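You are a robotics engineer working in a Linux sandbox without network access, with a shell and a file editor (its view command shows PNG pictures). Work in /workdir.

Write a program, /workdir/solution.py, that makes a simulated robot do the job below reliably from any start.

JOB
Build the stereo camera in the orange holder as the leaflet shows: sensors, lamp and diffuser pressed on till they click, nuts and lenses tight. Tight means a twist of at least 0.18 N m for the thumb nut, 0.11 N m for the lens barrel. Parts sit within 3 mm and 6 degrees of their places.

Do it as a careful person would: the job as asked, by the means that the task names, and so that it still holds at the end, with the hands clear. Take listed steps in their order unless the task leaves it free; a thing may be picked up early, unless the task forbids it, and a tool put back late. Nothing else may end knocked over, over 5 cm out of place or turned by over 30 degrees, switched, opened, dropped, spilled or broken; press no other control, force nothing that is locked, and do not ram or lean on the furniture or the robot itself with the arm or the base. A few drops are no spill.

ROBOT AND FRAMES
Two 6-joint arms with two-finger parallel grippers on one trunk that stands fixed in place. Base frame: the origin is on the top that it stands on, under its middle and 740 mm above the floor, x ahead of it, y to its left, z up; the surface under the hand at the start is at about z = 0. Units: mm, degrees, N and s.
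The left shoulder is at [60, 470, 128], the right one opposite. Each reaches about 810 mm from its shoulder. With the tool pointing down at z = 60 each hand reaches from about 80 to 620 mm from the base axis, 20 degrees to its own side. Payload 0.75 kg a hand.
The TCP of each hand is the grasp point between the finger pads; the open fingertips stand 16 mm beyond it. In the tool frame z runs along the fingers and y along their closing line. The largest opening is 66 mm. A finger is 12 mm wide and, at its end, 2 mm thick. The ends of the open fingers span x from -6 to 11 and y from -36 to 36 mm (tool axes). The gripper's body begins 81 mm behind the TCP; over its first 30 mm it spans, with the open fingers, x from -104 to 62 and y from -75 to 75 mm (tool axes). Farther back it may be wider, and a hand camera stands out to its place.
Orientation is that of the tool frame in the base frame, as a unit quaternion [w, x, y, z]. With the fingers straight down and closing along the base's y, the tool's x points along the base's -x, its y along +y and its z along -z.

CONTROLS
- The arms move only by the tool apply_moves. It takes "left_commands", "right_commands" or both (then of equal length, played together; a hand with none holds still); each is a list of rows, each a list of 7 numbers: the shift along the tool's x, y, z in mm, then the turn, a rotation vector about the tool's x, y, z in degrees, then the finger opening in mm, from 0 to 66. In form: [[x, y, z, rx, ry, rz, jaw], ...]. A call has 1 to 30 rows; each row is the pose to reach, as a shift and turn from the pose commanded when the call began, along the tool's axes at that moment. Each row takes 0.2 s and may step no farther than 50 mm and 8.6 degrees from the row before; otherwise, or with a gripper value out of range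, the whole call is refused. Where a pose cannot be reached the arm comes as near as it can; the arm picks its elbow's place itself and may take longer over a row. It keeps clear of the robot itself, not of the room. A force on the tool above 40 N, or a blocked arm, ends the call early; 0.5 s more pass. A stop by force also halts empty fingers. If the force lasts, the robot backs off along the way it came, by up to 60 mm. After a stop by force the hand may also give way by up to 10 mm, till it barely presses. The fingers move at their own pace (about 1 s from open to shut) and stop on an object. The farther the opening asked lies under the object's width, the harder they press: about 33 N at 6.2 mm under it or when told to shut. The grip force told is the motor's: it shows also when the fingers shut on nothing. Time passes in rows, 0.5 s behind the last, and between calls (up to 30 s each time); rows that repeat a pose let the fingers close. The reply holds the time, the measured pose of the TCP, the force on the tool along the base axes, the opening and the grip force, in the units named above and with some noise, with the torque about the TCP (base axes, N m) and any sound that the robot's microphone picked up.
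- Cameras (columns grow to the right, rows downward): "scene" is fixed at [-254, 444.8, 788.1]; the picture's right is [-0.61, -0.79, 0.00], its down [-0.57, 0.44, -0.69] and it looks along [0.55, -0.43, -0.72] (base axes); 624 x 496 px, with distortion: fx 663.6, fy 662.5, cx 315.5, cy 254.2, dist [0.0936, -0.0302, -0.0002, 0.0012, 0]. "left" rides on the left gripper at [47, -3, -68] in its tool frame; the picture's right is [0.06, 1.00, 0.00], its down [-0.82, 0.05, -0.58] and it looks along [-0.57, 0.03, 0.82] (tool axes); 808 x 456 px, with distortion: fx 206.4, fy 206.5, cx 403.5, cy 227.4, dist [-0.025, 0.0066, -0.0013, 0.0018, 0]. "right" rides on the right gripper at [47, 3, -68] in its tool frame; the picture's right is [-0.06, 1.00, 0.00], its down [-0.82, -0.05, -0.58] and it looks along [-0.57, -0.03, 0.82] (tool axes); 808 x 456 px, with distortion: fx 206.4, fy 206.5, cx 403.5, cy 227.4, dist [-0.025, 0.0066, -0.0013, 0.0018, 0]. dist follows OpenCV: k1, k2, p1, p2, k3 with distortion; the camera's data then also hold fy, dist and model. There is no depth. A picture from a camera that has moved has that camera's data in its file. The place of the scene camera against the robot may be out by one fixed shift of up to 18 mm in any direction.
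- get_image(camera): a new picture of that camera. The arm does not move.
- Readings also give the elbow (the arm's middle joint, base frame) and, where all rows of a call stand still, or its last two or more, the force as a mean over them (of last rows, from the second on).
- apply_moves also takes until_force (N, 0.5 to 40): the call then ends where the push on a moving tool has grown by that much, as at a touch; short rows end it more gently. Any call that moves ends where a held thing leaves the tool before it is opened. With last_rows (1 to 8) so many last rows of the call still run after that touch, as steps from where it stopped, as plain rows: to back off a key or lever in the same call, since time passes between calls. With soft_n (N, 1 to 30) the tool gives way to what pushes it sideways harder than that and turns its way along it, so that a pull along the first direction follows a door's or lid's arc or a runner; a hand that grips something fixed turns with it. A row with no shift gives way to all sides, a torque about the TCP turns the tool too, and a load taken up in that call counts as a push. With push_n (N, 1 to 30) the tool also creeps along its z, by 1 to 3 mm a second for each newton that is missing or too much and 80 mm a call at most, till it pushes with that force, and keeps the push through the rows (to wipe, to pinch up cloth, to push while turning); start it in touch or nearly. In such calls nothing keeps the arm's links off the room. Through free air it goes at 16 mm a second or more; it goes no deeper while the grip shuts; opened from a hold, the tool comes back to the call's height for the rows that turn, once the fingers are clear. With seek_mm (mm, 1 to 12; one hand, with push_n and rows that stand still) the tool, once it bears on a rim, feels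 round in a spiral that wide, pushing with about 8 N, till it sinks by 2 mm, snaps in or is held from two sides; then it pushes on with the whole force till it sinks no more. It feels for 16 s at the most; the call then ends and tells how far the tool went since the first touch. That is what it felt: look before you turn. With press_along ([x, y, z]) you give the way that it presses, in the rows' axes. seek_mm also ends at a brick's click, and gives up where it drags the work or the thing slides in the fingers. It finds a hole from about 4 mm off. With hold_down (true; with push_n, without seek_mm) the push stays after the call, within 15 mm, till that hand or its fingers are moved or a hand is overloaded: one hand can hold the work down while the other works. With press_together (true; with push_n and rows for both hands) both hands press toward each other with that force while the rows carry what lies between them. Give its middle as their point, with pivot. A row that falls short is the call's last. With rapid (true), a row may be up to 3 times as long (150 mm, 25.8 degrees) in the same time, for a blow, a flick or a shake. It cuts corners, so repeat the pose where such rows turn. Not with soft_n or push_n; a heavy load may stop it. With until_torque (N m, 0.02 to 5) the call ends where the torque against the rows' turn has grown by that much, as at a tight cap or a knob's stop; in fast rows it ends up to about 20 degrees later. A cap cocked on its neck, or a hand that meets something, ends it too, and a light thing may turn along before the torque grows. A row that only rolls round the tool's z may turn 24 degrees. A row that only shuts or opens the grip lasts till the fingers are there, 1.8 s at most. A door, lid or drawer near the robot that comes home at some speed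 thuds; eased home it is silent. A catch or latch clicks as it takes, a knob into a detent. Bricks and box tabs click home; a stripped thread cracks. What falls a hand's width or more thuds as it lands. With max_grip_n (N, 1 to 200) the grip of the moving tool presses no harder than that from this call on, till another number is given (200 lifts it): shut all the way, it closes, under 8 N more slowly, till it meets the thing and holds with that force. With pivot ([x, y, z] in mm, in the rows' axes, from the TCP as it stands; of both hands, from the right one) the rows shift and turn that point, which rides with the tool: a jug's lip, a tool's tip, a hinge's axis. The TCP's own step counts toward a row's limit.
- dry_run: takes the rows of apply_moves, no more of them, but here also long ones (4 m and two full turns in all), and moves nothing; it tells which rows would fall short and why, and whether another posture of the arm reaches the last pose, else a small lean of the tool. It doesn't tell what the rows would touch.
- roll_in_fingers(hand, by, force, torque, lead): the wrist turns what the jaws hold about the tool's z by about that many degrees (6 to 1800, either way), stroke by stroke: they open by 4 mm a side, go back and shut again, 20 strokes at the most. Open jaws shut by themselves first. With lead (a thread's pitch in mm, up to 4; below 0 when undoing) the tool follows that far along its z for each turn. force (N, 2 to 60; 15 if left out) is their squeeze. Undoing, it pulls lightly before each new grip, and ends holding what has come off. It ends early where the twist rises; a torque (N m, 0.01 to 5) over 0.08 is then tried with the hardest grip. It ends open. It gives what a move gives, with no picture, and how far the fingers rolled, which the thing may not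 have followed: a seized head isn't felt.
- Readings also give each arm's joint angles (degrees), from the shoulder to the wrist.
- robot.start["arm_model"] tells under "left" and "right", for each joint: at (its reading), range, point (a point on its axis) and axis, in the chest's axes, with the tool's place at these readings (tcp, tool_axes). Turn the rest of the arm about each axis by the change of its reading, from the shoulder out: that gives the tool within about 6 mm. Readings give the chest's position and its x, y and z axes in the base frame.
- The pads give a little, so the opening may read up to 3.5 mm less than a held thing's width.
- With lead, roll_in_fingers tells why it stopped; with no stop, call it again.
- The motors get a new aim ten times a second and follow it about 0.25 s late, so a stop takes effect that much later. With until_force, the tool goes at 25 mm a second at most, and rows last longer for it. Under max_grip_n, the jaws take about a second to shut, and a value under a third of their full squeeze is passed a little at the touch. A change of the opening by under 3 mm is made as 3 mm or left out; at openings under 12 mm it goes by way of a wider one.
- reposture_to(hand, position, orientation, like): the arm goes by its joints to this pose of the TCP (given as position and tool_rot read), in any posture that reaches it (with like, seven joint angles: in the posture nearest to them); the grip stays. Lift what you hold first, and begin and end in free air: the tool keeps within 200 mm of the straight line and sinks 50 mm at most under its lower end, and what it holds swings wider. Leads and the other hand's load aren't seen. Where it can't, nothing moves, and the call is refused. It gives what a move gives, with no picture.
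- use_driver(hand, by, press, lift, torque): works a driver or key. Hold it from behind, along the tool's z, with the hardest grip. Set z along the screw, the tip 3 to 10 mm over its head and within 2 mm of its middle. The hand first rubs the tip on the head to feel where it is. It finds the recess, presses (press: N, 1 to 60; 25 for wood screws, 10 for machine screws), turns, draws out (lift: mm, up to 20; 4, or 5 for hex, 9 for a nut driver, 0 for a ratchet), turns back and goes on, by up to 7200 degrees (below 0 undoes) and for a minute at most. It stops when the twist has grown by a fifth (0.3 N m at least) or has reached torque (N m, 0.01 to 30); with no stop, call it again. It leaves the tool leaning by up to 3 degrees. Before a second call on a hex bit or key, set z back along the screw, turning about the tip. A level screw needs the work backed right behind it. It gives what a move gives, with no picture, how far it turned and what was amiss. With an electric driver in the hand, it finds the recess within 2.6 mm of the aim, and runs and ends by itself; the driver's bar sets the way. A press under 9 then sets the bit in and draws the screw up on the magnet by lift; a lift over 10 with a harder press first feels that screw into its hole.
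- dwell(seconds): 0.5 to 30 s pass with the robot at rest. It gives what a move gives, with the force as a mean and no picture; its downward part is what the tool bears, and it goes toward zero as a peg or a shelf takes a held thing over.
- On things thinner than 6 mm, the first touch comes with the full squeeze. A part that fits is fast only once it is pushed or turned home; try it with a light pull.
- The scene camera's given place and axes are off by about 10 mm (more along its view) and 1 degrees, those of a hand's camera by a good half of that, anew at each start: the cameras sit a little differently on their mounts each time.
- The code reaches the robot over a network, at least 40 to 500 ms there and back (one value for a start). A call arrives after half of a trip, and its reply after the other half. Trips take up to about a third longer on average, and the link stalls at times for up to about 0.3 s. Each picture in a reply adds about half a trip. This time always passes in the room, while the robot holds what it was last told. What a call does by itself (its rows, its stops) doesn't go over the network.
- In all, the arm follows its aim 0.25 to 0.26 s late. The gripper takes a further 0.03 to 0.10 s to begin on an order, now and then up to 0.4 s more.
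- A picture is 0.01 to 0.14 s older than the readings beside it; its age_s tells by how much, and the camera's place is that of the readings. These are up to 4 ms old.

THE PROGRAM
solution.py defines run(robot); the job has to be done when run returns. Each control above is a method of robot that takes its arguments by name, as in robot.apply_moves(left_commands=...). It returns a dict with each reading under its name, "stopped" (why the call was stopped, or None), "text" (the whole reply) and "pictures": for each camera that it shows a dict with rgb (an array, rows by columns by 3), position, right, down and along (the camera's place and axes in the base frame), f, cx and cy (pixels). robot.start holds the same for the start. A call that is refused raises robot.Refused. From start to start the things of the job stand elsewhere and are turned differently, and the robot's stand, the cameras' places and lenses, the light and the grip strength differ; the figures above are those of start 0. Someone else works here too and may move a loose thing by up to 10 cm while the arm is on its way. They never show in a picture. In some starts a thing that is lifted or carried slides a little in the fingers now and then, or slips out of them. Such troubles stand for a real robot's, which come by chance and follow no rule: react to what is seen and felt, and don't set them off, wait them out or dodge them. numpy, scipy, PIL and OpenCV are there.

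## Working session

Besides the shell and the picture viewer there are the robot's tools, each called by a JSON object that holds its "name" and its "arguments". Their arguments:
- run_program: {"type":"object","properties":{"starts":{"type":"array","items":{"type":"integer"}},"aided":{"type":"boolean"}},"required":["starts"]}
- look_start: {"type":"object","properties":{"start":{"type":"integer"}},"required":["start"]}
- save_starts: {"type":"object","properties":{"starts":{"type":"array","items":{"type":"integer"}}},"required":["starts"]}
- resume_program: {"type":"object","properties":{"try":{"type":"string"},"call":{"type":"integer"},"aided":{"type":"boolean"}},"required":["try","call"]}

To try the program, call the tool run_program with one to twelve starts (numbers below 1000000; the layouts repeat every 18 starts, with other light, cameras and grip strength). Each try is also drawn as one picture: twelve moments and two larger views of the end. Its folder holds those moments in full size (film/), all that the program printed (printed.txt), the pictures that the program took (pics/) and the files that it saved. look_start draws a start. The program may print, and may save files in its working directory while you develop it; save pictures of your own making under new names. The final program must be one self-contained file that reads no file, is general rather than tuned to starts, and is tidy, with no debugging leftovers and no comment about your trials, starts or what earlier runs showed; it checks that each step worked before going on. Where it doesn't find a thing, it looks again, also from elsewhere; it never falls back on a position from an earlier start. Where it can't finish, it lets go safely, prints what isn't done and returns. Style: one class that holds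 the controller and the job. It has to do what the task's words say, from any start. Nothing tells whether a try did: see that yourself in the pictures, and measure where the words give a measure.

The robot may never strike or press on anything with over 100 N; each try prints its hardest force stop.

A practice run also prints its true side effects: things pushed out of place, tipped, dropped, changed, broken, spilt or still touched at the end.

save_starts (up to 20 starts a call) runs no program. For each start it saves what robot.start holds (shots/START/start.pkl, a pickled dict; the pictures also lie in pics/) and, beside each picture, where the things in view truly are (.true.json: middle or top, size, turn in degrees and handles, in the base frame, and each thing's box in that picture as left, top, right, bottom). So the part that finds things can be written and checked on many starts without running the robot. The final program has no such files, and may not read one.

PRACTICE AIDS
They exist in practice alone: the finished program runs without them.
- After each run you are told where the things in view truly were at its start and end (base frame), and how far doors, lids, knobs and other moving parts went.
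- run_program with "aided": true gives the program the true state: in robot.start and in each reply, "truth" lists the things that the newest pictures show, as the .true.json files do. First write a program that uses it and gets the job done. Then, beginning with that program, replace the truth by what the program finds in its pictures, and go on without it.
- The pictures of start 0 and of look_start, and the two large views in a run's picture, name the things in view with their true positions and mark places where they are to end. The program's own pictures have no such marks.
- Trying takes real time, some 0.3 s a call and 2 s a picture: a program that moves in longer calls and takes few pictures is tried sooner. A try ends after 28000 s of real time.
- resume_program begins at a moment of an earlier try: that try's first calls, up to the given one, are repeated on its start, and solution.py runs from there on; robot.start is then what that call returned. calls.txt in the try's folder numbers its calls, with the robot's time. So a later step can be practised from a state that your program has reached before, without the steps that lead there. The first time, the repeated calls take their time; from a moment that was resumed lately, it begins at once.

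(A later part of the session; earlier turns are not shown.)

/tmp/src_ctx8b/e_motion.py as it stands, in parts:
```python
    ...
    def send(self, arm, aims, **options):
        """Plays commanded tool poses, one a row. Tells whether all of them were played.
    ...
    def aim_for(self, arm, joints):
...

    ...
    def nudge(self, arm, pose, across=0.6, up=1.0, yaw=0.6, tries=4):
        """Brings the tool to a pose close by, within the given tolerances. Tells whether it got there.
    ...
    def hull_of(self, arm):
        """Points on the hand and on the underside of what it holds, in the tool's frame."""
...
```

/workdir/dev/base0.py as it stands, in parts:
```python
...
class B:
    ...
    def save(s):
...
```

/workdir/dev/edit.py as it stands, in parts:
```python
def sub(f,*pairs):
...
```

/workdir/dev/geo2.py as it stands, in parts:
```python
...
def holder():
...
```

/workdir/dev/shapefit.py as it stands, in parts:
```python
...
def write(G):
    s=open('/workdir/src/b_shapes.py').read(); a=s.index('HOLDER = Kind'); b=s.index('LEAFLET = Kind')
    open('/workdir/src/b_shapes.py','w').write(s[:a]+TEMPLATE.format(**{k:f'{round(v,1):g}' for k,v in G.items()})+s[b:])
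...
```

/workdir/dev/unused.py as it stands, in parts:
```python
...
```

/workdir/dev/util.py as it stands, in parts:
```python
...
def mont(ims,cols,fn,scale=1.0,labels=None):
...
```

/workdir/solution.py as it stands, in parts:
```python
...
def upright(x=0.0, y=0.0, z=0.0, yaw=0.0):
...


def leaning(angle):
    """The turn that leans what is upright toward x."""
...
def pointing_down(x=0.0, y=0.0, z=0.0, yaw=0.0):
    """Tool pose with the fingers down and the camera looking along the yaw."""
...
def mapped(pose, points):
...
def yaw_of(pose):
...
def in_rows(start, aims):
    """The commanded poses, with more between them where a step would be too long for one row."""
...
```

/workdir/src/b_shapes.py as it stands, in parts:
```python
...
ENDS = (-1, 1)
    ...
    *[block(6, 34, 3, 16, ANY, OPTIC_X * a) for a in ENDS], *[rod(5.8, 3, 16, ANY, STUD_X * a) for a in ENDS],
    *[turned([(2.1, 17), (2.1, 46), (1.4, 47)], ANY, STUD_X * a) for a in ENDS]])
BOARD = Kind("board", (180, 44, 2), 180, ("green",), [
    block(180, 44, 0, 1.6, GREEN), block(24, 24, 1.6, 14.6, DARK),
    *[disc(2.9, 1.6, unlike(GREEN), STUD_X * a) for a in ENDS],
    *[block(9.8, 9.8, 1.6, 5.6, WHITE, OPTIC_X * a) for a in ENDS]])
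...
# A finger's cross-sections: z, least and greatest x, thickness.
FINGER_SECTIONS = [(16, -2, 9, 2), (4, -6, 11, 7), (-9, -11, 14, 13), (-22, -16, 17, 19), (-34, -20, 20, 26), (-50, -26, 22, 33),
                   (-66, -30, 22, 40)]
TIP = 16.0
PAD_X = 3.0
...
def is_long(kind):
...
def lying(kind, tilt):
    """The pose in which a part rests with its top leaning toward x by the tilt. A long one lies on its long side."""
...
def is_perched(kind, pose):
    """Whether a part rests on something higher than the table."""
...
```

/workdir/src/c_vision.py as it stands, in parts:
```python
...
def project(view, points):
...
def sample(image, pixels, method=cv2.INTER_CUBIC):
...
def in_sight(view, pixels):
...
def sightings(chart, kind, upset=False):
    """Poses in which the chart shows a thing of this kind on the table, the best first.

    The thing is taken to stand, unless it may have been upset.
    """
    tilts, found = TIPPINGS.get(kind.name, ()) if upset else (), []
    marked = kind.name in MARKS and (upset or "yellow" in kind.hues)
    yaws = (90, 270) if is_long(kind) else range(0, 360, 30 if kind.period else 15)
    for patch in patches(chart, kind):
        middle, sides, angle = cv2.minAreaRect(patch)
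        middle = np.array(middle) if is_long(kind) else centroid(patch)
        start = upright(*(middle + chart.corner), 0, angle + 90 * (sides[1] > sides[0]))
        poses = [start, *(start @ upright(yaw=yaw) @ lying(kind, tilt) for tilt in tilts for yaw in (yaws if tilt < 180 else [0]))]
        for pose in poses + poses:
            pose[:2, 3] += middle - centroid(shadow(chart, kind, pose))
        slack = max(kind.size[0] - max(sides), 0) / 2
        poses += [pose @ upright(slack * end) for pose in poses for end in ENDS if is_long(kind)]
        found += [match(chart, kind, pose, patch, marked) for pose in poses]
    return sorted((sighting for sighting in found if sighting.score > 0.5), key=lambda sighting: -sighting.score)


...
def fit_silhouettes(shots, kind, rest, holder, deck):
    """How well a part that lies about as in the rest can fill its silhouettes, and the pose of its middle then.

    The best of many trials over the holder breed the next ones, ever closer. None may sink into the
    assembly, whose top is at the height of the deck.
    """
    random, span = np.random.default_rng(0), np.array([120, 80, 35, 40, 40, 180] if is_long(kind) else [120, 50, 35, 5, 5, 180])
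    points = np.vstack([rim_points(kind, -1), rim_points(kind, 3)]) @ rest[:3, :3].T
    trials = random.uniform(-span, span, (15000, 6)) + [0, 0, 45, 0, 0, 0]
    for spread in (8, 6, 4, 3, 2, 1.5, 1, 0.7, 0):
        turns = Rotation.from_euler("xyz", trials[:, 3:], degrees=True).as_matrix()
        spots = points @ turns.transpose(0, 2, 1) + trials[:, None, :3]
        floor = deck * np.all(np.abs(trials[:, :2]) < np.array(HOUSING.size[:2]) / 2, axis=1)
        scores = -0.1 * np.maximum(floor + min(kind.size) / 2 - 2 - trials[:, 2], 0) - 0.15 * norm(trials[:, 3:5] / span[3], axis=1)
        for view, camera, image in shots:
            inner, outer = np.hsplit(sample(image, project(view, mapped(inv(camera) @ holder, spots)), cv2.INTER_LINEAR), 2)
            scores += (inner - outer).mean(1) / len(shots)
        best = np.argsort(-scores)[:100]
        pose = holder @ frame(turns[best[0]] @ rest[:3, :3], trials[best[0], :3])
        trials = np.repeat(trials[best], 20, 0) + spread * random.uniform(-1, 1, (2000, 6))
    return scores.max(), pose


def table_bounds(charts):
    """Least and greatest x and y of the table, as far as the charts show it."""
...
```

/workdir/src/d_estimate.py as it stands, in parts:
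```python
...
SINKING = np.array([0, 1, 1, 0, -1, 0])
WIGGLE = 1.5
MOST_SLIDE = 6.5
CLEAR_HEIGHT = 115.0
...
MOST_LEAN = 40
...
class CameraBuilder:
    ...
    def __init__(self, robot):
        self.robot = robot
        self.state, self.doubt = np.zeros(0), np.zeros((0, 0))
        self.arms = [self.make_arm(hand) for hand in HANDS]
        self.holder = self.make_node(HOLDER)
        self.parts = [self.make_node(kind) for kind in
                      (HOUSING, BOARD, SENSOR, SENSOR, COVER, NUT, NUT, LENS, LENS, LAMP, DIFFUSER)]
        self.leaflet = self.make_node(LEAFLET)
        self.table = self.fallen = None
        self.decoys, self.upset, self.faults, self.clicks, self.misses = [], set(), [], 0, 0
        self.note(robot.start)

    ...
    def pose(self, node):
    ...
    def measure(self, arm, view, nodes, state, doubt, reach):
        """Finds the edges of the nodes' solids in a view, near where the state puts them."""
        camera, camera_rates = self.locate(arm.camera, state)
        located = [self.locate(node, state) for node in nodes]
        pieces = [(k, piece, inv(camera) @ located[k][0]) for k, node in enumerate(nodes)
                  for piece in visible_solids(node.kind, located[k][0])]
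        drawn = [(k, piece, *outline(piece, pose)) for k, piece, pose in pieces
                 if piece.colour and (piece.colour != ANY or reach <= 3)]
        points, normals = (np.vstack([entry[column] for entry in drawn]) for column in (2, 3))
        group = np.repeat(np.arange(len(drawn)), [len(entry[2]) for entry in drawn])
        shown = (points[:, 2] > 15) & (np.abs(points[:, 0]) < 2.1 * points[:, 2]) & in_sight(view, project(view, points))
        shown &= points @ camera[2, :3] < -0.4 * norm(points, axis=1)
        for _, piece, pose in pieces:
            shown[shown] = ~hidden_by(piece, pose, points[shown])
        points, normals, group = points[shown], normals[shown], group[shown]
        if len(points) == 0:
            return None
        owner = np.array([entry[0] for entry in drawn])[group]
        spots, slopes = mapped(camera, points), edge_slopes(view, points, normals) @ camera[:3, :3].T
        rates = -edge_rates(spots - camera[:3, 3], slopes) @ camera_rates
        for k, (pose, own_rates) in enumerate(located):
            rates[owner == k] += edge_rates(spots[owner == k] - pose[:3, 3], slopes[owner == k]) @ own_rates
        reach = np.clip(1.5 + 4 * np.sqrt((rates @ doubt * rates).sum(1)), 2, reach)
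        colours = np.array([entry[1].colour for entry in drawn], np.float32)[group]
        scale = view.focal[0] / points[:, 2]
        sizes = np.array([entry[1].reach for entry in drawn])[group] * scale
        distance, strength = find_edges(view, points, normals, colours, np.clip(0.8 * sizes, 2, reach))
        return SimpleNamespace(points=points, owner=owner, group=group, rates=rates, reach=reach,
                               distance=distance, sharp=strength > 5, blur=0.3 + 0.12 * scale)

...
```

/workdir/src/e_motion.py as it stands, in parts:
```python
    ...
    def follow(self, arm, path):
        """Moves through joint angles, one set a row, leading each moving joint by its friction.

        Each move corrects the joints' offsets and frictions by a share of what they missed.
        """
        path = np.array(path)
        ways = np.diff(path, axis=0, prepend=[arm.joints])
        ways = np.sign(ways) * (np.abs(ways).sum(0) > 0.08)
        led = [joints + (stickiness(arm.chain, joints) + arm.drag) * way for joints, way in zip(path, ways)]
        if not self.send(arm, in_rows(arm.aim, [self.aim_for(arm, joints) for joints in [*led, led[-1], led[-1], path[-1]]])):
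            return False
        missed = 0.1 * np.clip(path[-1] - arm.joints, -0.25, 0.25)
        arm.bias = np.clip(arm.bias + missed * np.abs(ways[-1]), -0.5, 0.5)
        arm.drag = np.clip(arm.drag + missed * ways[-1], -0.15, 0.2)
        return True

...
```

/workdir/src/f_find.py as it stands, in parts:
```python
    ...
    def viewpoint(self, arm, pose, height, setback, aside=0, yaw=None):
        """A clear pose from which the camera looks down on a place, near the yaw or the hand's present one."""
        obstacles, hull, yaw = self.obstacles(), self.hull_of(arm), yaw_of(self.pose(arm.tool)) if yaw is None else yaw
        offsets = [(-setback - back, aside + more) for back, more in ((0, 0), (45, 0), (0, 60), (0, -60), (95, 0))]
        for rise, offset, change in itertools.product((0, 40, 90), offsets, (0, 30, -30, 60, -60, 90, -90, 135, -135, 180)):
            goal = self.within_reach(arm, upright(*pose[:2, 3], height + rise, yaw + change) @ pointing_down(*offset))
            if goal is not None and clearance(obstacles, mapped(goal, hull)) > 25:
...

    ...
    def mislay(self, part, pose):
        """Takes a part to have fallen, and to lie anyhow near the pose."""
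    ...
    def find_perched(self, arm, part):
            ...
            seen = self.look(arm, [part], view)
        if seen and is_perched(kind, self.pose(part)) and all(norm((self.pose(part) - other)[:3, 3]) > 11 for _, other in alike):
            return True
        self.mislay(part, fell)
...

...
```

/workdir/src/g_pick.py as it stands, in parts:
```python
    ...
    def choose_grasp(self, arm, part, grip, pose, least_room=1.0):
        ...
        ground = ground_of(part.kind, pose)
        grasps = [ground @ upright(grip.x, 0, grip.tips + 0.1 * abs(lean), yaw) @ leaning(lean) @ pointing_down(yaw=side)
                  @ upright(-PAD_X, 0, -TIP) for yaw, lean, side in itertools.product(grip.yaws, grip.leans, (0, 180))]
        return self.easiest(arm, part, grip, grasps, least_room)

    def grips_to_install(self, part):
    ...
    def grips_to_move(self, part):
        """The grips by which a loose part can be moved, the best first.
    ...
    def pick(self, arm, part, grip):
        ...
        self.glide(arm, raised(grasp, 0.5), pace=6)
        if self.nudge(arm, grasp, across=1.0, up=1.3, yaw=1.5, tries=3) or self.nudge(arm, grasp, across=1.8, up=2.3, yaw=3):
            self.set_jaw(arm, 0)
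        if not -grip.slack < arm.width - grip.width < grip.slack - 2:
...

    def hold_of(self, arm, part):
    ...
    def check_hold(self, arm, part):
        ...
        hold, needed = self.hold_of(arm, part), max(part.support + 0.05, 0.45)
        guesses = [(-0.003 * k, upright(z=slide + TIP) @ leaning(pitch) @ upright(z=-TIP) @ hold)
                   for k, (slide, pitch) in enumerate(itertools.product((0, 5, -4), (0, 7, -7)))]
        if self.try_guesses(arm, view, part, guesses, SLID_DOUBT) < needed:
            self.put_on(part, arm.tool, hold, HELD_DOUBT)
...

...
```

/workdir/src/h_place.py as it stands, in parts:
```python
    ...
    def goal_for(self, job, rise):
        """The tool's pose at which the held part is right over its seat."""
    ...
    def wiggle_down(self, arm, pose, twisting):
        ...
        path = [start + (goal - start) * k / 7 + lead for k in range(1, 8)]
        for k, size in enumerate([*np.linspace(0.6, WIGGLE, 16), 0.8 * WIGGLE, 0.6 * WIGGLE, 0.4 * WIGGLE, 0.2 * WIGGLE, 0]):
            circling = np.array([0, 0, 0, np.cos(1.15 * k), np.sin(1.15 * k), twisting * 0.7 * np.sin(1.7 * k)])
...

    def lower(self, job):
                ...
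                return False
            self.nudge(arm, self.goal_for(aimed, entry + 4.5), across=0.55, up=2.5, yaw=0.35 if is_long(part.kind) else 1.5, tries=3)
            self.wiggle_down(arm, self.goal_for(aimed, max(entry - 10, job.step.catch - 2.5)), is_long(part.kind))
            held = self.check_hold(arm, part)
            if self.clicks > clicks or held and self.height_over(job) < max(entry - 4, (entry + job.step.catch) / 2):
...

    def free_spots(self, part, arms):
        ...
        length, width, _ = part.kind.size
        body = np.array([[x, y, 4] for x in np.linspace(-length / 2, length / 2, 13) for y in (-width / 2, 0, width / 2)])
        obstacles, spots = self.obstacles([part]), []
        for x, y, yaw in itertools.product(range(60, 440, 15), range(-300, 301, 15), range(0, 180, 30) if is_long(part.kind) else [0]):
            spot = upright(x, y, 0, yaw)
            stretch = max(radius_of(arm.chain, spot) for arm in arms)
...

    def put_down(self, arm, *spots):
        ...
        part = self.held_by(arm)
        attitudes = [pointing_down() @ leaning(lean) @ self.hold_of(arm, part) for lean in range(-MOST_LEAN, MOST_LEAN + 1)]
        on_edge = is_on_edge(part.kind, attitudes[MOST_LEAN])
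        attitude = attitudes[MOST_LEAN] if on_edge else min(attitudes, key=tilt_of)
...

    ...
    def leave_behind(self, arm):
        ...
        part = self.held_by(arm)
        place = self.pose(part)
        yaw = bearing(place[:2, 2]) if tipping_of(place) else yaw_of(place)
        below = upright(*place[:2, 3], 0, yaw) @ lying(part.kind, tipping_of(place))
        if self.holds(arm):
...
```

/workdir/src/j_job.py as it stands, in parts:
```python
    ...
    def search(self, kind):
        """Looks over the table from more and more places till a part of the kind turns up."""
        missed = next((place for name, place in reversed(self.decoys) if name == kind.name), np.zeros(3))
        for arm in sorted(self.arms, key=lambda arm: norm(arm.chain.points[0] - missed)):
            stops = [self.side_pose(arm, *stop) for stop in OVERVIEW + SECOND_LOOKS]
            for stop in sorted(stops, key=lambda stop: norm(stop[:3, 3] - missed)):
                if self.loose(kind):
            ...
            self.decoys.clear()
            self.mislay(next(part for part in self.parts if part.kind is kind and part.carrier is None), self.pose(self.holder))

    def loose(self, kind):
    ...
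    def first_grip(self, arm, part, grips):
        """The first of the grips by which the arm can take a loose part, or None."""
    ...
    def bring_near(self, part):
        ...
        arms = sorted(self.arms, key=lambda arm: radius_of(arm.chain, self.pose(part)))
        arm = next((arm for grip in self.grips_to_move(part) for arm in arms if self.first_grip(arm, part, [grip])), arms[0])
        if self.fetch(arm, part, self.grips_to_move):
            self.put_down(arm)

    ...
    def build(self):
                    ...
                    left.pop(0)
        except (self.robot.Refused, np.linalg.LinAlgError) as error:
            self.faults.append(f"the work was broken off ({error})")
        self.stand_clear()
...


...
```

```bash
cd /workdir; python3 - <<'E'
import sys; sys.path.insert(0,'dev')
from edit import *
sub('b_shapes.py','''(-22, -16, 17, 19), (-34, -20, 20, 26), (-50, -26, 22, 33),
                   (-66, -30, 22, 40)]''','''(-22, -16, 17, 19), (-34, -20, 20, 26),
                   (-50, -26, 22, 33), (-66, -30, 22, 40)]''',
'''for a in ENDS]]


# The tilts''','''for a in ENDS]]

# The tilts''')
sub('c_vision.py','''        poses = [start, *(start @ upright(yaw=yaw) @ lying(kind, tilt) for tilt in tilts for yaw in (yaws if tilt < 180 else [0]))]
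''','''        poses = [start, *(start @ upright(yaw=yaw) @ lying(kind, tilt)
                          for tilt in tilts for yaw in (yaws if tilt < 180 else [0]))]
''',
'''    random, span = np.random.default_rng(0), np.array([120, 80, 35, 40, 40, 180] if is_long(kind) else [120, 50, 35, 5, 5, 180])
''','''    random = np.random.default_rng(0)
    span = np.array([120, 80, 35, 40, 40, 180] if is_long(kind) else [120, 50, 35, 5, 5, 180])
''',
'''        scores = -0.1 * np.maximum(floor + min(kind.size) / 2 - 2 - trials[:, 2], 0) - 0.15 * norm(trials[:, 3:5] / span[3], axis=1)
''','''        sunk = np.maximum(floor + min(kind.size) / 2 - 2 - trials[:, 2], 0)
        scores = -0.1 * sunk - 0.15 * norm(trials[:, 3:5] / span[3], axis=1)
''',
'''            inner, outer = np.hsplit(sample(image, project(view, mapped(inv(camera) @ holder, spots)), cv2.INTER_LINEAR), 2)
''','''            pixels = project(view, mapped(inv(camera) @ holder, spots))
            inner, outer = np.hsplit(sample(image, pixels, cv2.INTER_LINEAR), 2)
''')
sub('d_estimate.py','''        shown = (points[:, 2] > 15) & (np.abs(points[:, 0]) < 2.1 * points[:, 2]) & in_sight(view, project(view, points))
        shown &= points @ camera[2, :3] < -0.4 * norm(points, axis=1)
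''','''        shown = (points[:, 2] > 15) & (np.abs(points[:, 0]) < 2.1 * points[:, 2])
        shown &= in_sight(view, project(view, points)) & (points @ camera[2, :3] < -0.4 * norm(points, axis=1))
''',
'''        self.table = self.fallen = None
''','''        self.table, self.fallen = table_bounds([]), None
''',
'''WIGGLE = 1.5
''','''WIGGLE = np.r_[np.linspace(0.6, 1.5, 16), np.linspace(1.2, 0, 5)]
''')
sub('e_motion.py','''        if not self.send(arm, in_rows(arm.aim, [self.aim_for(arm, joints) for joints in [*led, led[-1], led[-1], path[-1]]])):
''','''        aims = [self.aim_for(arm, joints) for joints in [*led, led[-1], led[-1], path[-1]]]
        if not self.send(arm, in_rows(arm.aim, aims)):
''')
sub('f_find.py','''        obstacles, hull, yaw = self.obstacles(), self.hull_of(arm), yaw_of(self.pose(arm.tool)) if yaw is None else yaw
''','''        obstacles, hull = self.obstacles(), self.hull_of(arm)
        yaw = yaw_of(self.pose(arm.tool)) if yaw is None else yaw
''',
'''        for rise, offset, change in itertools.product((0, 40, 90), offsets, (0, 30, -30, 60, -60, 90, -90, 135, -135, 180)):
''','''        changes = (0, 30, -30, 60, -60, 90, -90, 135, -135, 180)
        for rise, offset, change in itertools.product((0, 40, 90), offsets, changes):
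''',
'''        if seen and is_perched(kind, self.pose(part)) and all(norm((self.pose(part) - other)[:3, 3]) > 11 for _, other in alike):
''','''        place = self.pose(part)
        if seen and is_perched(kind, place) and all(norm((place - other)[:3, 3]) > 11 for _, other in alike):
''')
sub('g_pick.py','''        grasps = [ground @ upright(grip.x, 0, grip.tips + 0.1 * abs(lean), yaw) @ leaning(lean) @ pointing_down(yaw=side)
                  @ upright(-PAD_X, 0, -TIP) for yaw, lean, side in itertools.product(grip.yaws, grip.leans, (0, 180))]
''','''        grasps = [ground @ upright(grip.x, 0, grip.tips + 0.1 * abs(lean), yaw) @ leaning(lean)
                  @ pointing_down(yaw=side) @ upright(-PAD_X, 0, -TIP)
                  for yaw, lean, side in itertools.product(grip.yaws, grip.leans, (0, 180))]
''',
'''        if self.nudge(arm, grasp, across=1.0, up=1.3, yaw=1.5, tries=3) or self.nudge(arm, grasp, across=1.8, up=2.3, yaw=3):
''','''        if (self.nudge(arm, grasp, across=1.0, up=1.3, yaw=1.5, tries=3)
                or self.nudge(arm, grasp, across=1.8, up=2.3, yaw=3)):
''',
'''        guesses = [(-0.003 * k, upright(z=slide + TIP) @ leaning(pitch) @ upright(z=-TIP) @ hold)
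                   for k, (slide, pitch) in enumerate(itertools.product((0, 5, -4), (0, 7, -7)))]
''','''        pitches = (0, 7, -7, 15, -15) if is_long(part.kind) else (0, 7, -7)
        guesses = [(-0.003 * k, upright(z=slide + TIP) @ leaning(pitch) @ upright(z=-TIP) @ hold)
                   for k, (slide, pitch) in enumerate(itertools.product((0, 5, -4), pitches))]
''')
sub('h_place.py','''enumerate([*np.linspace(0.6, WIGGLE, 16), 0.8 * WIGGLE, 0.6 * WIGGLE, 0.4 * WIGGLE, 0.2 * WIGGLE, 0]):''','enumerate(WIGGLE):',
'''            self.nudge(arm, self.goal_for(aimed, entry + 4.5), across=0.55, up=2.5, yaw=0.35 if is_long(part.kind) else 1.5, tries=3)
''','''            self.nudge(arm, self.goal_for(aimed, entry + 4.5), across=0.55, up=2.5,
                       yaw=0.35 if is_long(part.kind) else 1.5, tries=3)
''',
'''        body = np.array([[x, y, 4] for x in np.linspace(-length / 2, length / 2, 13) for y in (-width / 2, 0, width / 2)])
        obstacles, spots = self.obstacles([part]), []
        for x, y, yaw in itertools.product(range(60, 440, 15), range(-300, 301, 15), range(0, 180, 30) if is_long(part.kind) else [0]):
''','''        body = np.array([[x * length, y * width, 4] for x in np.linspace(-0.5, 0.5, 13) for y in (-0.5, 0, 0.5)])
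        obstacles, yaws, spots = self.obstacles([part]), range(0, 180, 30) if is_long(part.kind) else [0], []
        for x, y, yaw in itertools.product(range(60, 440, 15), range(-300, 301, 15), yaws):
''',
'''        attitudes = [pointing_down() @ leaning(lean) @ self.hold_of(arm, part) for lean in range(-MOST_LEAN, MOST_LEAN + 1)]
''','''        hold = self.hold_of(arm, part)
        attitudes = [pointing_down() @ leaning(lean) @ hold for lean in range(-MOST_LEAN, MOST_LEAN + 1)]
''')
sub('j_job.py','''            self.mislay(next(part for part in self.parts if part.kind is kind and part.carrier is None), self.pose(self.holder))
''','''            lost = next(part for part in self.parts if part.kind is kind and part.carrier is None)
            self.mislay(lost, self.pose(self.holder))
''',
'''        arm = next((arm for grip in self.grips_to_move(part) for arm in arms if self.first_grip(arm, part, [grip])), arms[0])
''','''        able = (arm for grip in self.grips_to_move(part) for arm in arms if self.first_grip(arm, part, [grip]))
        arm = next(able, arms[0])
''',
'''        """Looks over the table from more and more places till a part of the kind turns up."""
''','''        """Looks over the table from more and more places till a part of the kind turns up.

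        One that is nowhere on the table is taken to have fallen on the holder.
        """
''',
'except (self.robot.Refused, np.linalg.LinAlgError) as error:','except Exception as error:',
'({error})','({error!r})')
E
./build.sh; awk 'length>120' solution.py | wc -l; python3 dev/unused.py; sed -n 1,40p src/d_estimate.py >/dev/null
```

```text
0
func run
func __init__
```

{"name": "run_program", "arguments": {"starts": [150,151,152,153,154,155,156,157,158,159,160,161]}}

```text
start 150: the program ran to its end; ended at 995 s after 506 calls; force stops 0; side effects: none; picture: runs/059_start150/film.png
truly, at the start (base frame, mm): camera housing middle [96.0, 197.0, 24.0], turned 67.0 degrees; camera board middle [312.0, 216.0, 8.0], turned -123.0 degrees; camera cover middle [497.0, -325.0, 15.0], turned 175.0 degrees; image sensor middle [504.0, 269.0, 7.0], turned -157.0 degrees; thumb nut middle [423.0, 8.0, 6.0], turned -178.0 degrees; lens barrel middle [237.0, -223.0, 14.0], turned 4.0 degrees; image sensor middle [529.0, 357.0, 7.0], turned -120.0 degrees; thumb nut middle [300.0, -338.0, 6.0], turned -153.0 degrees; lens barrel middle [445.0, -398.0, 14.0], turned -80.0 degrees; fill lamp middle [275.0, -129.0, 11.0], turned 85.0 degrees; lamp diffuser middle [271.0, -172.0, 8.0], turned 3.0 degrees; camera leaflet middle [570.0, -7.0, 133.0], turned -91.0 degrees
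truly, at the end (base frame, mm): camera housing middle [341.0, -20.0, 32.0], turned 90.0 degrees; camera cover middle [341.0, -20.0, 36.0], turned -90.0 degrees; image sensor middle [341.0, 16.0, 33.0], turned 180.0 degrees; thumb nut middle [341.0, 62.0, 51.0], turned 165.0 degrees; lens barrel middle [341.0, -56.0, 59.0], turned 51.0 degrees; thumb nut middle [341.0, -102.0, 51.0], turned -148.0 degrees; lens barrel middle [341.0, 16.0, 59.0], turned -169.0 degrees; fill lamp middle [341.0, -20.0, 55.0], turned 7.0 degrees; lamp diffuser middle [341.0, -20.0, 69.0], turned 0.0 degrees
The camera is built.

start 151: the program ran to its end; ended at 1038 s after 523 calls; force stops 0; side effects: none; picture: runs/059_start151/film.png
truly, at the start (base frame, mm): camera housing middle [199.0, 208.0, 24.0], turned -115.0 degrees; camera board middle [358.0, 399.0, 8.0], turned -126.0 degrees; camera cover middle [235.0, -4.0, 15.0], turned 133.0 degrees; image sensor middle [578.0, 352.0, 7.0], turned -36.0 degrees; thumb nut middle [399.0, -46.0, 6.0], turned -96.0 degrees; lens barrel middle [153.0, -223.0, 14.0], turned 83.0 degrees; image sensor middle [512.0, 444.0, 7.0], turned -15.0 degrees; thumb nut middle [321.0, 159.0, 6.0], turned 94.0 degrees; lens barrel middle [450.0, 98.0, 14.0], turned -44.0 degrees; fill lamp middle [436.0, -102.0, 11.0], turned -59.0 degrees; lamp diffuser middle [465.0, -321.0, 8.0], turned -148.0 degrees; camera leaflet middle [628.0, 68.0, 133.0], turned -92.0 degrees
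truly, at the end (base frame, mm): camera housing middle [390.0, 130.0, 32.0], turned -90.0 degrees; camera cover middle [391.0, 130.0, 36.0], turned 90.0 degrees; thumb nut middle [390.0, 48.0, 51.0], turned -72.0 degrees; lens barrel middle [391.0, 94.0, 59.0], turned 71.0 degrees; thumb nut middle [390.0, 212.0, 51.0], turned 67.0 degrees; lens barrel middle [391.0, 166.0, 59.0], turned -96.0 degrees; fill lamp middle [391.0, 130.0, 55.0], turned 45.0 degrees; lamp diffuser middle [391.0, 130.0, 69.0], turned -52.0 degrees
The camera is built.

start 152: the program ran to its end; ended at 1269 s after 626 calls; force stops 0; side effects: none; picture: runs/059_start152/film.png
truly, at the start (base frame, mm): camera housing middle [186.0, 291.0, 24.0], turned -11.0 degrees; camera board middle [403.0, 432.0, 8.0], turned 8.0 degrees; camera cover middle [535.0, -363.0, 15.0], turned -63.0 degrees; image sensor middle [281.0, 202.0, 7.0], turned 30.0 degrees; thumb nut middle [437.0, -181.0, 6.0], turned -22.0 degrees; lens barrel middle [465.0, -23.0, 14.0], turned -139.0 degrees; image sensor middle [327.0, 70.0, 7.0], turned 141.0 degrees; thumb nut middle [333.0, -360.0, 6.0], turned 91.0 degrees; lens barrel middle [317.0, -157.0, 14.0], turned -80.0 degrees; fill lamp middle [335.0, -66.0, 11.0], turned 151.0 degrees; lamp diffuser middle [209.0, -177.0, 8.0], turned 106.0 degrees; camera leaflet middle [614.0, 7.0, 133.0], turned -86.0 degrees
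truly, at the end (base frame, mm): camera housing middle [390.0, 30.0, 32.0], turned -90.0 degrees; camera cover middle [390.0, 30.0, 36.0], turned 90.0 degrees; thumb nut middle [390.0, 112.0, 51.0], turned 8.0 degrees; lens barrel middle [390.0, 66.0, 59.0], turned -114.0 degrees; thumb nut middle [390.0, -52.0, 51.0], turned 104.0 degrees; lens barrel middle [391.0, -6.0, 59.0], turned -99.0 degrees; fill lamp middle [390.0, 30.0, 55.0], turned 95.0 degrees; lamp diffuser middle [390.0, 30.0, 69.0], turned 165.0 degrees
The camera is built.

start 153: the program ran to its end; ended at 1012 s after 508 calls; force stops 0; side effects: none; picture: runs/059_start153/film.png
truly, at the start (base frame, mm): camera housing middle [322.0, 379.0, 24.0], turned -61.0 degrees; camera board middle [51.0, 205.0, 8.0], turned 54.0 degrees; camera cover middle [274.0, -191.0, 15.0], turned -123.0 degrees; image sensor middle [470.0, 519.0, 7.0], turned 128.0 degrees; thumb nut middle [47.0, -162.0, 6.0], turned -163.0 degrees; lens barrel middle [113.0, -89.0, 14.0], turned -174.0 degrees; image sensor middle [219.0, 166.0, 7.0], turned -111.0 degrees; thumb nut middle [179.0, 51.0, 6.0], turned -178.0 degrees; lens barrel middle [232.0, 92.0, 14.0], turned 90.0 degrees; fill lamp middle [124.0, 80.0, 11.0], turned -35.0 degrees; lamp diffuser middle [145.0, -257.0, 8.0], turned -153.0 degrees; camera leaflet middle [539.0, 130.0, 133.0], turned -90.0 degrees
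truly, at the end (base frame, mm): camera housing middle [291.0, 129.0, 32.0], turned -90.0 degrees; camera cover middle [291.0, 129.0, 36.0], turned 90.0 degrees; thumb nut middle [291.0, 47.0, 51.0], turned 166.0 degrees; lens barrel middle [291.0, 93.0, 59.0], turned 179.0 degrees; thumb nut middle [291.0, 211.0, 51.0], turned -162.0 degrees; lens barrel middle [291.0, 165.0, 59.0], turned 49.0 degrees; fill lamp middle [291.0, 129.0, 55.0], turned 14.0 degrees; lamp diffuser middle [291.0, 129.0, 69.0], turned -135.0 degrees; camera leaflet middle [539.0, 130.0, 133.0], turned -90.0 degrees
The camera is built.

start 154: the program ran to its end; ended at 1092 s after 560 calls; force stops 0; side effects: none; picture: runs/059_start154/film.png
truly, at the start (base frame, mm): camera housing middle [120.0, 219.0, 24.0], turned -133.0 degrees; camera board middle [152.0, -36.0, 8.0], turned -175.0 degrees; camera cover middle [389.0, -233.0, 15.0], turned -88.0 degrees; image sensor middle [272.0, 345.0, 7.0], turned -80.0 degrees; thumb nut middle [364.0, 45.0, 6.0], turned -101.0 degrees; lens barrel middle [302.0, -354.0, 14.0], turned -41.0 degrees; image sensor middle [389.0, 219.0, 7.0], turned 11.0 degrees; thumb nut middle [289.0, -290.0, 6.0], turned -2.0 degrees; lens barrel middle [255.0, -209.0, 14.0], turned 34.0 degrees; fill lamp middle [171.0, -227.0, 11.0], turned -103.0 degrees; lamp diffuser middle [319.0, -164.0, 8.0], turned -78.0 degrees; camera leaflet middle [539.0, 30.0, 133.0], turned -90.0 degrees
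truly, at the end (base frame, mm): camera housing middle [290.0, 30.0, 32.0], turned -90.0 degrees; camera cover middle [289.0, 31.0, 36.0], turned -90.0 degrees; thumb nut middle [290.0, 112.0, 51.0], turned -123.0 degrees; lens barrel middle [289.0, 67.0, 59.0], turned -67.0 degrees; thumb nut middle [290.0, -52.0, 51.0], turned -54.0 degrees; lens barrel middle [289.0, -5.0, 59.0], turned -88.0 degrees; fill lamp middle [289.0, 31.0, 55.0], turned 128.0 degrees; lamp diffuser middle [289.0, 31.0, 69.0], turned -49.0 degrees
The camera is built.

start 155: the program ran to its end; ended at 1187 s after 567 calls; force stops 0; side effects: none; picture: runs/059_start155/film.png
truly, at the start (base frame, mm): camera housing middle [83.0, 328.0, 24.0], turned -173.0 degrees; camera board middle [260.0, 427.0, 8.0], turned 112.0 degrees; camera cover middle [391.0, -186.0, 15.0], turned -157.0 degrees; image sensor middle [375.0, 469.0, 7.0], turned -152.0 degrees; thumb nut middle [239.0, -272.0, 6.0], turned 71.0 degrees; lens barrel middle [174.0, -226.0, 14.0], turned 133.0 degrees; image sensor middle [150.0, 159.0, 7.0], turned -44.0 degrees; thumb nut middle [267.0, -29.0, 6.0], turned 50.0 degrees; lens barrel middle [140.0, 63.0, 14.0], turned 33.0 degrees; fill lamp middle [4.0, -150.0, 11.0], turned -120.0 degrees; lamp diffuser middle [155.0, -8.0, 8.0], turned -169.0 degrees; camera leaflet middle [464.0, 134.0, 133.0], turned -93.0 degrees
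truly, at the end (base frame, mm): camera housing middle [240.0, 130.0, 32.0], turned -90.0 degrees; camera cover middle [241.0, 129.0, 36.0], turned -90.0 degrees; thumb nut middle [240.0, 48.0, 51.0], turned 95.0 degrees; lens barrel middle [241.0, 93.0, 59.0], turned 96.0 degrees; thumb nut middle [240.0, 212.0, 51.0], turned 58.0 degrees; lens barrel middle [241.0, 165.0, 59.0], turned 61.0 degrees; fill lamp middle [241.0, 129.0, 55.0], turned -147.0 degrees; lamp diffuser middle [241.0, 129.0, 69.0], turned -168.0 degrees; camera leaflet middle [464.0, 134.0, 133.0], turned -93.0 degrees
The camera is built.

start 156: the program ran to its end; ended at 1238 s after 610 calls; force stops 0; side effects: none; picture: runs/059_start156/film.png
truly, at the start (base frame, mm): camera housing middle [269.0, 44.0, 24.0], turned 96.0 degrees; camera board middle [391.0, 308.0, 8.0], turned 44.0 degrees; camera cover middle [555.0, -321.0, 15.0], turned -23.0 degrees; image sensor middle [473.0, 83.0, 7.0], turned -3.0 degrees; thumb nut middle [149.0, -57.0, 6.0], turned 167.0 degrees; lens barrel middle [461.0, -73.0, 14.0], turned -44.0 degrees; image sensor middle [161.0, 125.0, 7.0], turned -111.0 degrees; thumb nut middle [234.0, -440.0, 6.0], turned 152.0 degrees; lens barrel middle [178.0, -246.0, 14.0], turned -63.0 degrees; fill lamp middle [374.0, -326.0, 11.0], turned 55.0 degrees; lamp diffuser middle [386.0, -178.0, 8.0], turned 157.0 degrees; camera leaflet middle [612.0, 43.0, 133.0], turned -92.0 degrees
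truly, at the end (base frame, mm): camera housing middle [390.0, -20.0, 32.0], turned 90.0 degrees; camera cover middle [390.0, -20.0, 36.0], turned 90.0 degrees; thumb nut middle [390.0, 62.0, 51.0], turned 146.0 degrees; lens barrel middle [390.0, -56.0, 59.0], turned 17.0 degrees; thumb nut middle [390.0, -102.0, 51.0], turned 176.0 degrees; lens barrel middle [390.0, 16.0, 59.0], turned 102.0 degrees; fill lamp middle [390.0, -20.0, 55.0], turned 128.0 degrees; lamp diffuser middle [390.0, -20.0, 69.0], turned 170.0 degrees
The camera is built.

start 157: the program ran to its end; ended at 1176 s after 537 calls; force stops 0; side effects: none; picture: runs/059_start157/film.png
truly, at the start (base frame, mm): camera housing middle [477.0, 365.0, 24.0], turned 36.0 degrees; camera board middle [153.0, 69.0, 8.0], turned 40.0 degrees; camera cover middle [344.0, -206.0, 15.0], turned 83.0 degrees; image sensor middle [106.0, 276.0, 7.0], turned -146.0 degrees; thumb nut middle [407.0, -353.0, 6.0], turned -169.0 degrees; lens barrel middle [80.0, -120.0, 14.0], turned 66.0 degrees; image sensor middle [180.0, 188.0, 7.0], turned -175.0 degrees; thumb nut middle [357.0, 7.0, 6.0], turned -80.0 degrees; lens barrel middle [423.0, -265.0, 14.0], turned 3.0 degrees; fill lamp middle [201.0, -275.0, 11.0], turned 72.0 degrees; lamp diffuser middle [202.0, -101.0, 8.0], turned 82.0 degrees; camera leaflet middle [529.0, 33.0, 133.0], turned -94.0 degrees
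truly, at the end (base frame, mm): camera housing middle [291.0, 29.0, 32.0], turned -90.0 degrees; camera cover middle [291.0, 29.0, 36.0], turned 90.0 degrees; thumb nut middle [291.0, -53.0, 51.0], turned -143.0 degrees; lens barrel middle [291.0, -7.0, 59.0], turned 56.0 degrees; thumb nut middle [291.0, 111.0, 51.0], turned -111.0 degrees; lens barrel middle [291.0, 65.0, 59.0], turned -37.0 degrees; fill lamp middle [291.0, 29.0, 55.0], turned 29.0 degrees; lamp diffuser middle [291.0, 29.0, 69.0], turned 68.0 degrees
The camera is built.

start 158: the program ran to its end; ended at 979 s after 474 calls; force stops 0; side effects: none; picture: runs/059_start158/film.png
truly, at the start (base frame, mm): camera housing middle [45.0, 179.0, 24.0], turned -89.0 degrees; camera board middle [235.0, 359.0, 8.0], turned 16.0 degrees; camera cover middle [330.0, -23.0, 15.0], turned 97.0 degrees; image sensor middle [312.0, 108.0, 7.0], turned 134.0 degrees; thumb nut middle [268.0, -199.0, 6.0], turned -21.0 degrees; lens barrel middle [231.0, -475.0, 14.0], turned -95.0 degrees; image sensor middle [230.0, 189.0, 7.0], turned -45.0 degrees; thumb nut middle [178.0, -34.0, 6.0], turned -30.0 degrees; lens barrel middle [137.0, -355.0, 14.0], turned -50.0 degrees; fill lamp middle [131.0, -190.0, 11.0], turned -59.0 degrees; lamp diffuser middle [343.0, -228.0, 8.0], turned -33.0 degrees; camera leaflet middle [489.0, -20.0, 133.0], turned -90.0 degrees
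truly, at the end (base frame, mm): camera housing middle [240.0, -21.0, 32.0], turned -90.0 degrees; camera cover middle [240.0, -20.0, 36.0], turned 90.0 degrees; thumb nut middle [240.0, -103.0, 51.0], turned -25.0 degrees; lens barrel middle [240.0, 16.0, 59.0], turned -16.0 degrees; image sensor middle [241.0, 16.0, 33.0], turned -90.0 degrees; thumb nut middle [240.0, 61.0, 51.0], turned -43.0 degrees; lens barrel middle [240.0, -56.0, 59.0], turned 61.0 degrees; fill lamp middle [240.0, -20.0, 55.0], turned 3.0 degrees; lamp diffuser middle [240.0, -20.0, 69.0], turned -16.0 degrees
The camera is built.

start 159: the program ran to its end; ended at 1220 s after 574 calls; force stops 0; side effects: none; picture: runs/059_start159/film.png
truly, at the start (base frame, mm): camera housing middle [-4.0, 281.0, 24.0], turned 67.0 degrees; camera board middle [208.0, 363.0, 8.0], turned 64.0 degrees; camera cover middle [485.0, -253.0, 15.0], turned -56.0 degrees; image sensor middle [347.0, 115.0, 7.0], turned -93.0 degrees; thumb nut middle [137.0, 71.0, 6.0], turned -170.0 degrees; lens barrel middle [126.0, -280.0, 14.0], turned 124.0 degrees; image sensor middle [474.0, 427.0, 7.0], turned 67.0 degrees; thumb nut middle [198.0, 74.0, 6.0], turned -119.0 degrees; lens barrel middle [374.0, -246.0, 14.0], turned 154.0 degrees; fill lamp middle [166.0, -9.0, 11.0], turned -106.0 degrees; lamp diffuser middle [329.0, -378.0, 8.0], turned -101.0 degrees; camera leaflet middle [502.0, 132.0, 133.0], turned -99.0 degrees
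truly, at the end (base frame, mm): camera housing middle [290.0, 80.0, 32.0], turned 90.0 degrees; camera cover middle [290.0, 80.0, 36.0], turned -90.0 degrees; thumb nut middle [290.0, 162.0, 51.0], turned -175.0 degrees; lens barrel middle [290.0, 116.0, 59.0], turned 13.0 degrees; thumb nut middle [290.0, -2.0, 51.0], turned -143.0 degrees; lens barrel middle [290.0, 44.0, 59.0], turned 102.0 degrees; fill lamp middle [290.0, 80.0, 55.0], turned -86.0 degrees; lamp diffuser middle [290.0, 80.0, 69.0], turned -33.0 degrees; camera leaflet middle [502.0, 132.0, 133.0], turned -99.0 degrees
The camera is built.

start 160: the program ran to its end; ended at 1078 s after 562 calls; force stops 0; side effects: none; picture: runs/059_start160/film.png
truly, at the start (base frame, mm): camera housing middle [200.0, 381.0, 24.0], turned 90.0 degrees; camera board middle [210.0, 78.0, 8.0], turned -14.0 degrees; camera cover middle [393.0, -333.0, 15.0], turned 58.0 degrees; image sensor middle [521.0, 381.0, 7.0], turned -133.0 degrees; thumb nut middle [454.0, 100.0, 6.0], turned -19.0 degrees; lens barrel middle [188.0, -44.0, 14.0], turned 133.0 degrees; image sensor middle [459.0, 367.0, 7.0], turned 5.0 degrees; thumb nut middle [248.0, -303.0, 6.0], turned 93.0 degrees; lens barrel middle [468.0, -19.0, 14.0], turned 162.0 degrees; fill lamp middle [309.0, -79.0, 11.0], turned 69.0 degrees; lamp diffuser middle [473.0, -144.0, 8.0], turned 145.0 degrees; camera leaflet middle [640.0, 34.0, 133.0], turned -91.0 degrees
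truly, at the end (base frame, mm): camera housing middle [390.0, 30.0, 32.0], turned 90.0 degrees; camera cover middle [391.0, 29.0, 36.0], turned 90.0 degrees; thumb nut middle [390.0, 112.0, 51.0], turned -43.0 degrees; lens barrel middle [391.0, 65.0, 59.0], turned 100.0 degrees; thumb nut middle [390.0, -52.0, 51.0], turned 92.0 degrees; lens barrel middle [391.0, -7.0, 59.0], turned -163.0 degrees; fill lamp middle [391.0, 29.0, 55.0], turned 23.0 degrees; lamp diffuser middle [391.0, 29.0, 69.0], turned -142.0 degrees
The camera is built.

start 161: the program ran to its end; ended at 1247 s after 534 calls; force stops 0; side effects: none; picture: runs/059_start161/film.png
truly, at the start (base frame, mm): camera housing middle [214.0, 257.0, 24.0], turned 147.0 degrees; camera board middle [374.0, 335.0, 8.0], turned 93.0 degrees; camera cover middle [596.0, -324.0, 15.0], turned -85.0 degrees; image sensor middle [252.0, 115.0, 7.0], turned -55.0 degrees; thumb nut middle [314.0, -81.0, 6.0], turned 106.0 degrees; lens barrel middle [475.0, -368.0, 14.0], turned 161.0 degrees; image sensor middle [442.0, 268.0, 7.0], turned 51.0 degrees; thumb nut middle [248.0, 2.0, 6.0], turned -44.0 degrees; lens barrel middle [446.0, -156.0, 14.0], turned 88.0 degrees; lamp diffuser middle [101.0, -257.0, 8.0], turned -27.0 degrees; camera leaflet middle [617.0, 49.0, 133.0], turned -91.0 degrees
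truly, at the end (base frame, mm): camera housing middle [390.0, 30.0, 32.0], turned 90.0 degrees; camera cover middle [389.0, 30.0, 36.0], turned -90.0 degrees; thumb nut middle [390.0, -52.0, 51.0], turned 28.0 degrees; lens barrel middle [389.0, -6.0, 59.0], turned -163.0 degrees; thumb nut middle [389.0, 112.0, 51.0], turned -115.0 degrees; lens barrel middle [389.0, 66.0, 59.0], turned 89.0 degrees; fill lamp middle [389.0, 30.0, 55.0], turned -96.0 degrees; lamp diffuser middle [389.0, 30.0, 69.0], turned -10.0 degrees
The camera is built.
```

```bash
cd /workdir; cp solution.py /tmp/solution_q1.py; cp solution.py dev/solution_q1.txt; rm -rf /tmp/src_q1; cp -r src /tmp/src_q1
ls runs/059_start161 runs/059_start161/film | tr '\n' ' '; python3 -c "
from PIL import Image
i=Image.open('runs/059_start161/film.png'); print(i.size); i.thumbnail((1300,1300)); i.save('v/a.png')"
```

```text
runs/059_start161: calls.txt film film.png pics printed.txt solution.py  runs/059_start161/film: 00_0s.png 01_38s.png 02_82s.png 03_124s.png 04_187s.png 05_270s.png 06_433s.png 07_602s.png 08_784s.png 09_920s.png 10_1076s.png 11_1247s.png (1280, 1000)
```

View /workdir/v/a.png

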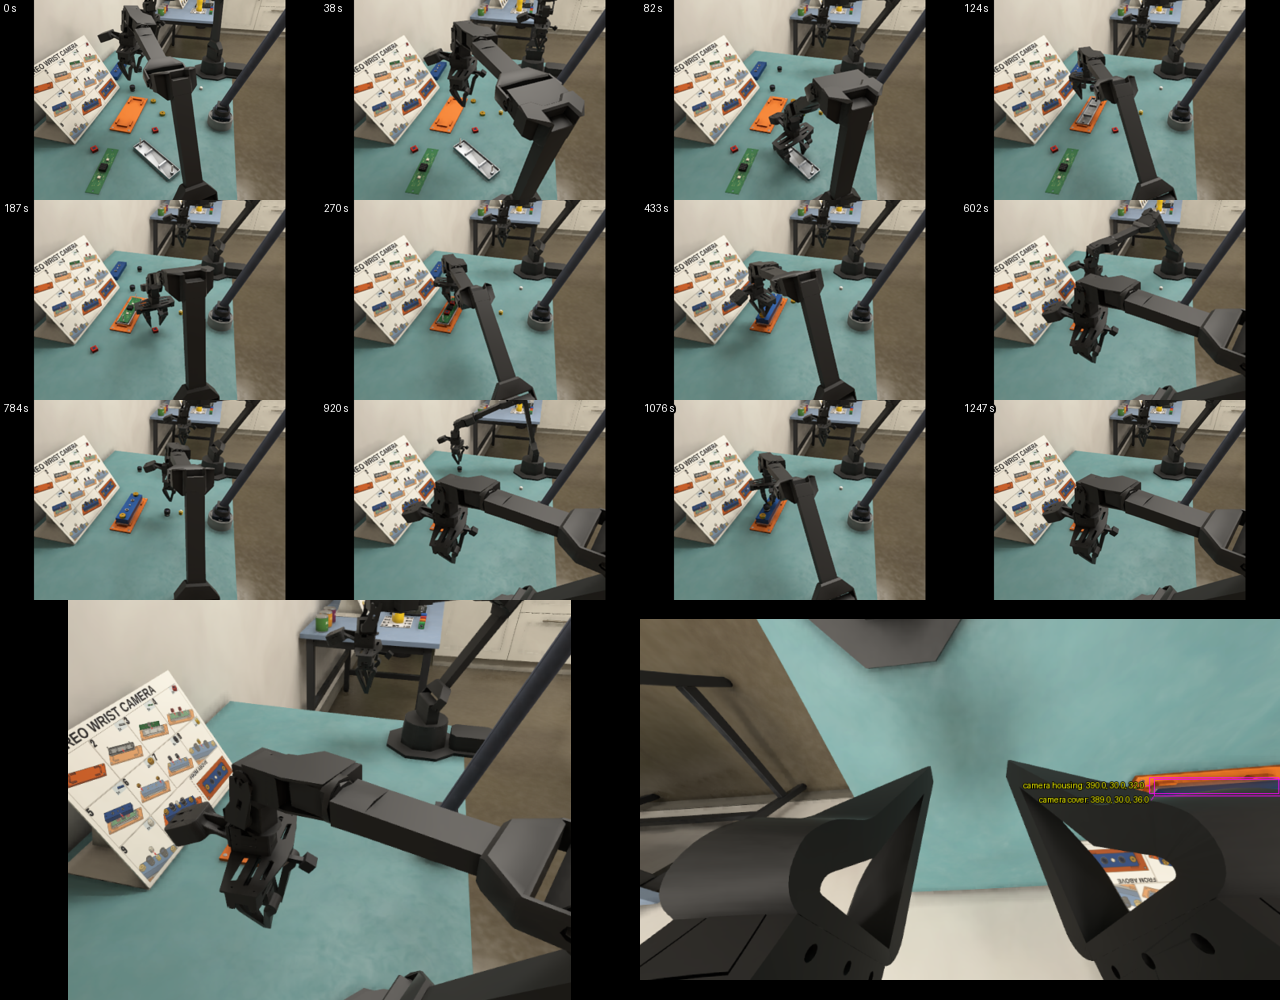

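```bash
cd /workdir; cat > dev/last.py <<'E'
import sys,glob,cv2; sys.path.insert(0,'/workdir/dev')
from util import mont
ims=[]
for d in sorted(glob.glob(f'/workdir/runs/{sys.argv[1]}*')):
    f=sorted(glob.glob(d+'/pics/*.png'),key=lambda f:int(f.split('/')[-1].split('_')[0]))[-1]
    ims.append(cv2.imread(f)[...,::-1][60:330,244:564].copy())
mont(ims,4,'/workdir/v/a.png')
E
python3 dev/last.py 059; head -5 runs/059_start161/calls.txt | cut -c1-200; grep -c "" runs/059_start161/calls.txt; grep -il "left the tool\|thud" runs/059*/calls.txt; du -sh runs; df -h /workdir | tail -1
```

```text
1 1.5 s apply_moves
2 1.9 s get_image
3 4.1 s apply_moves
4 4.6 s get_image
5 6.4 s apply_moves
534
25G	runs
/dev/vda        252G   26G   56G  32% /
```

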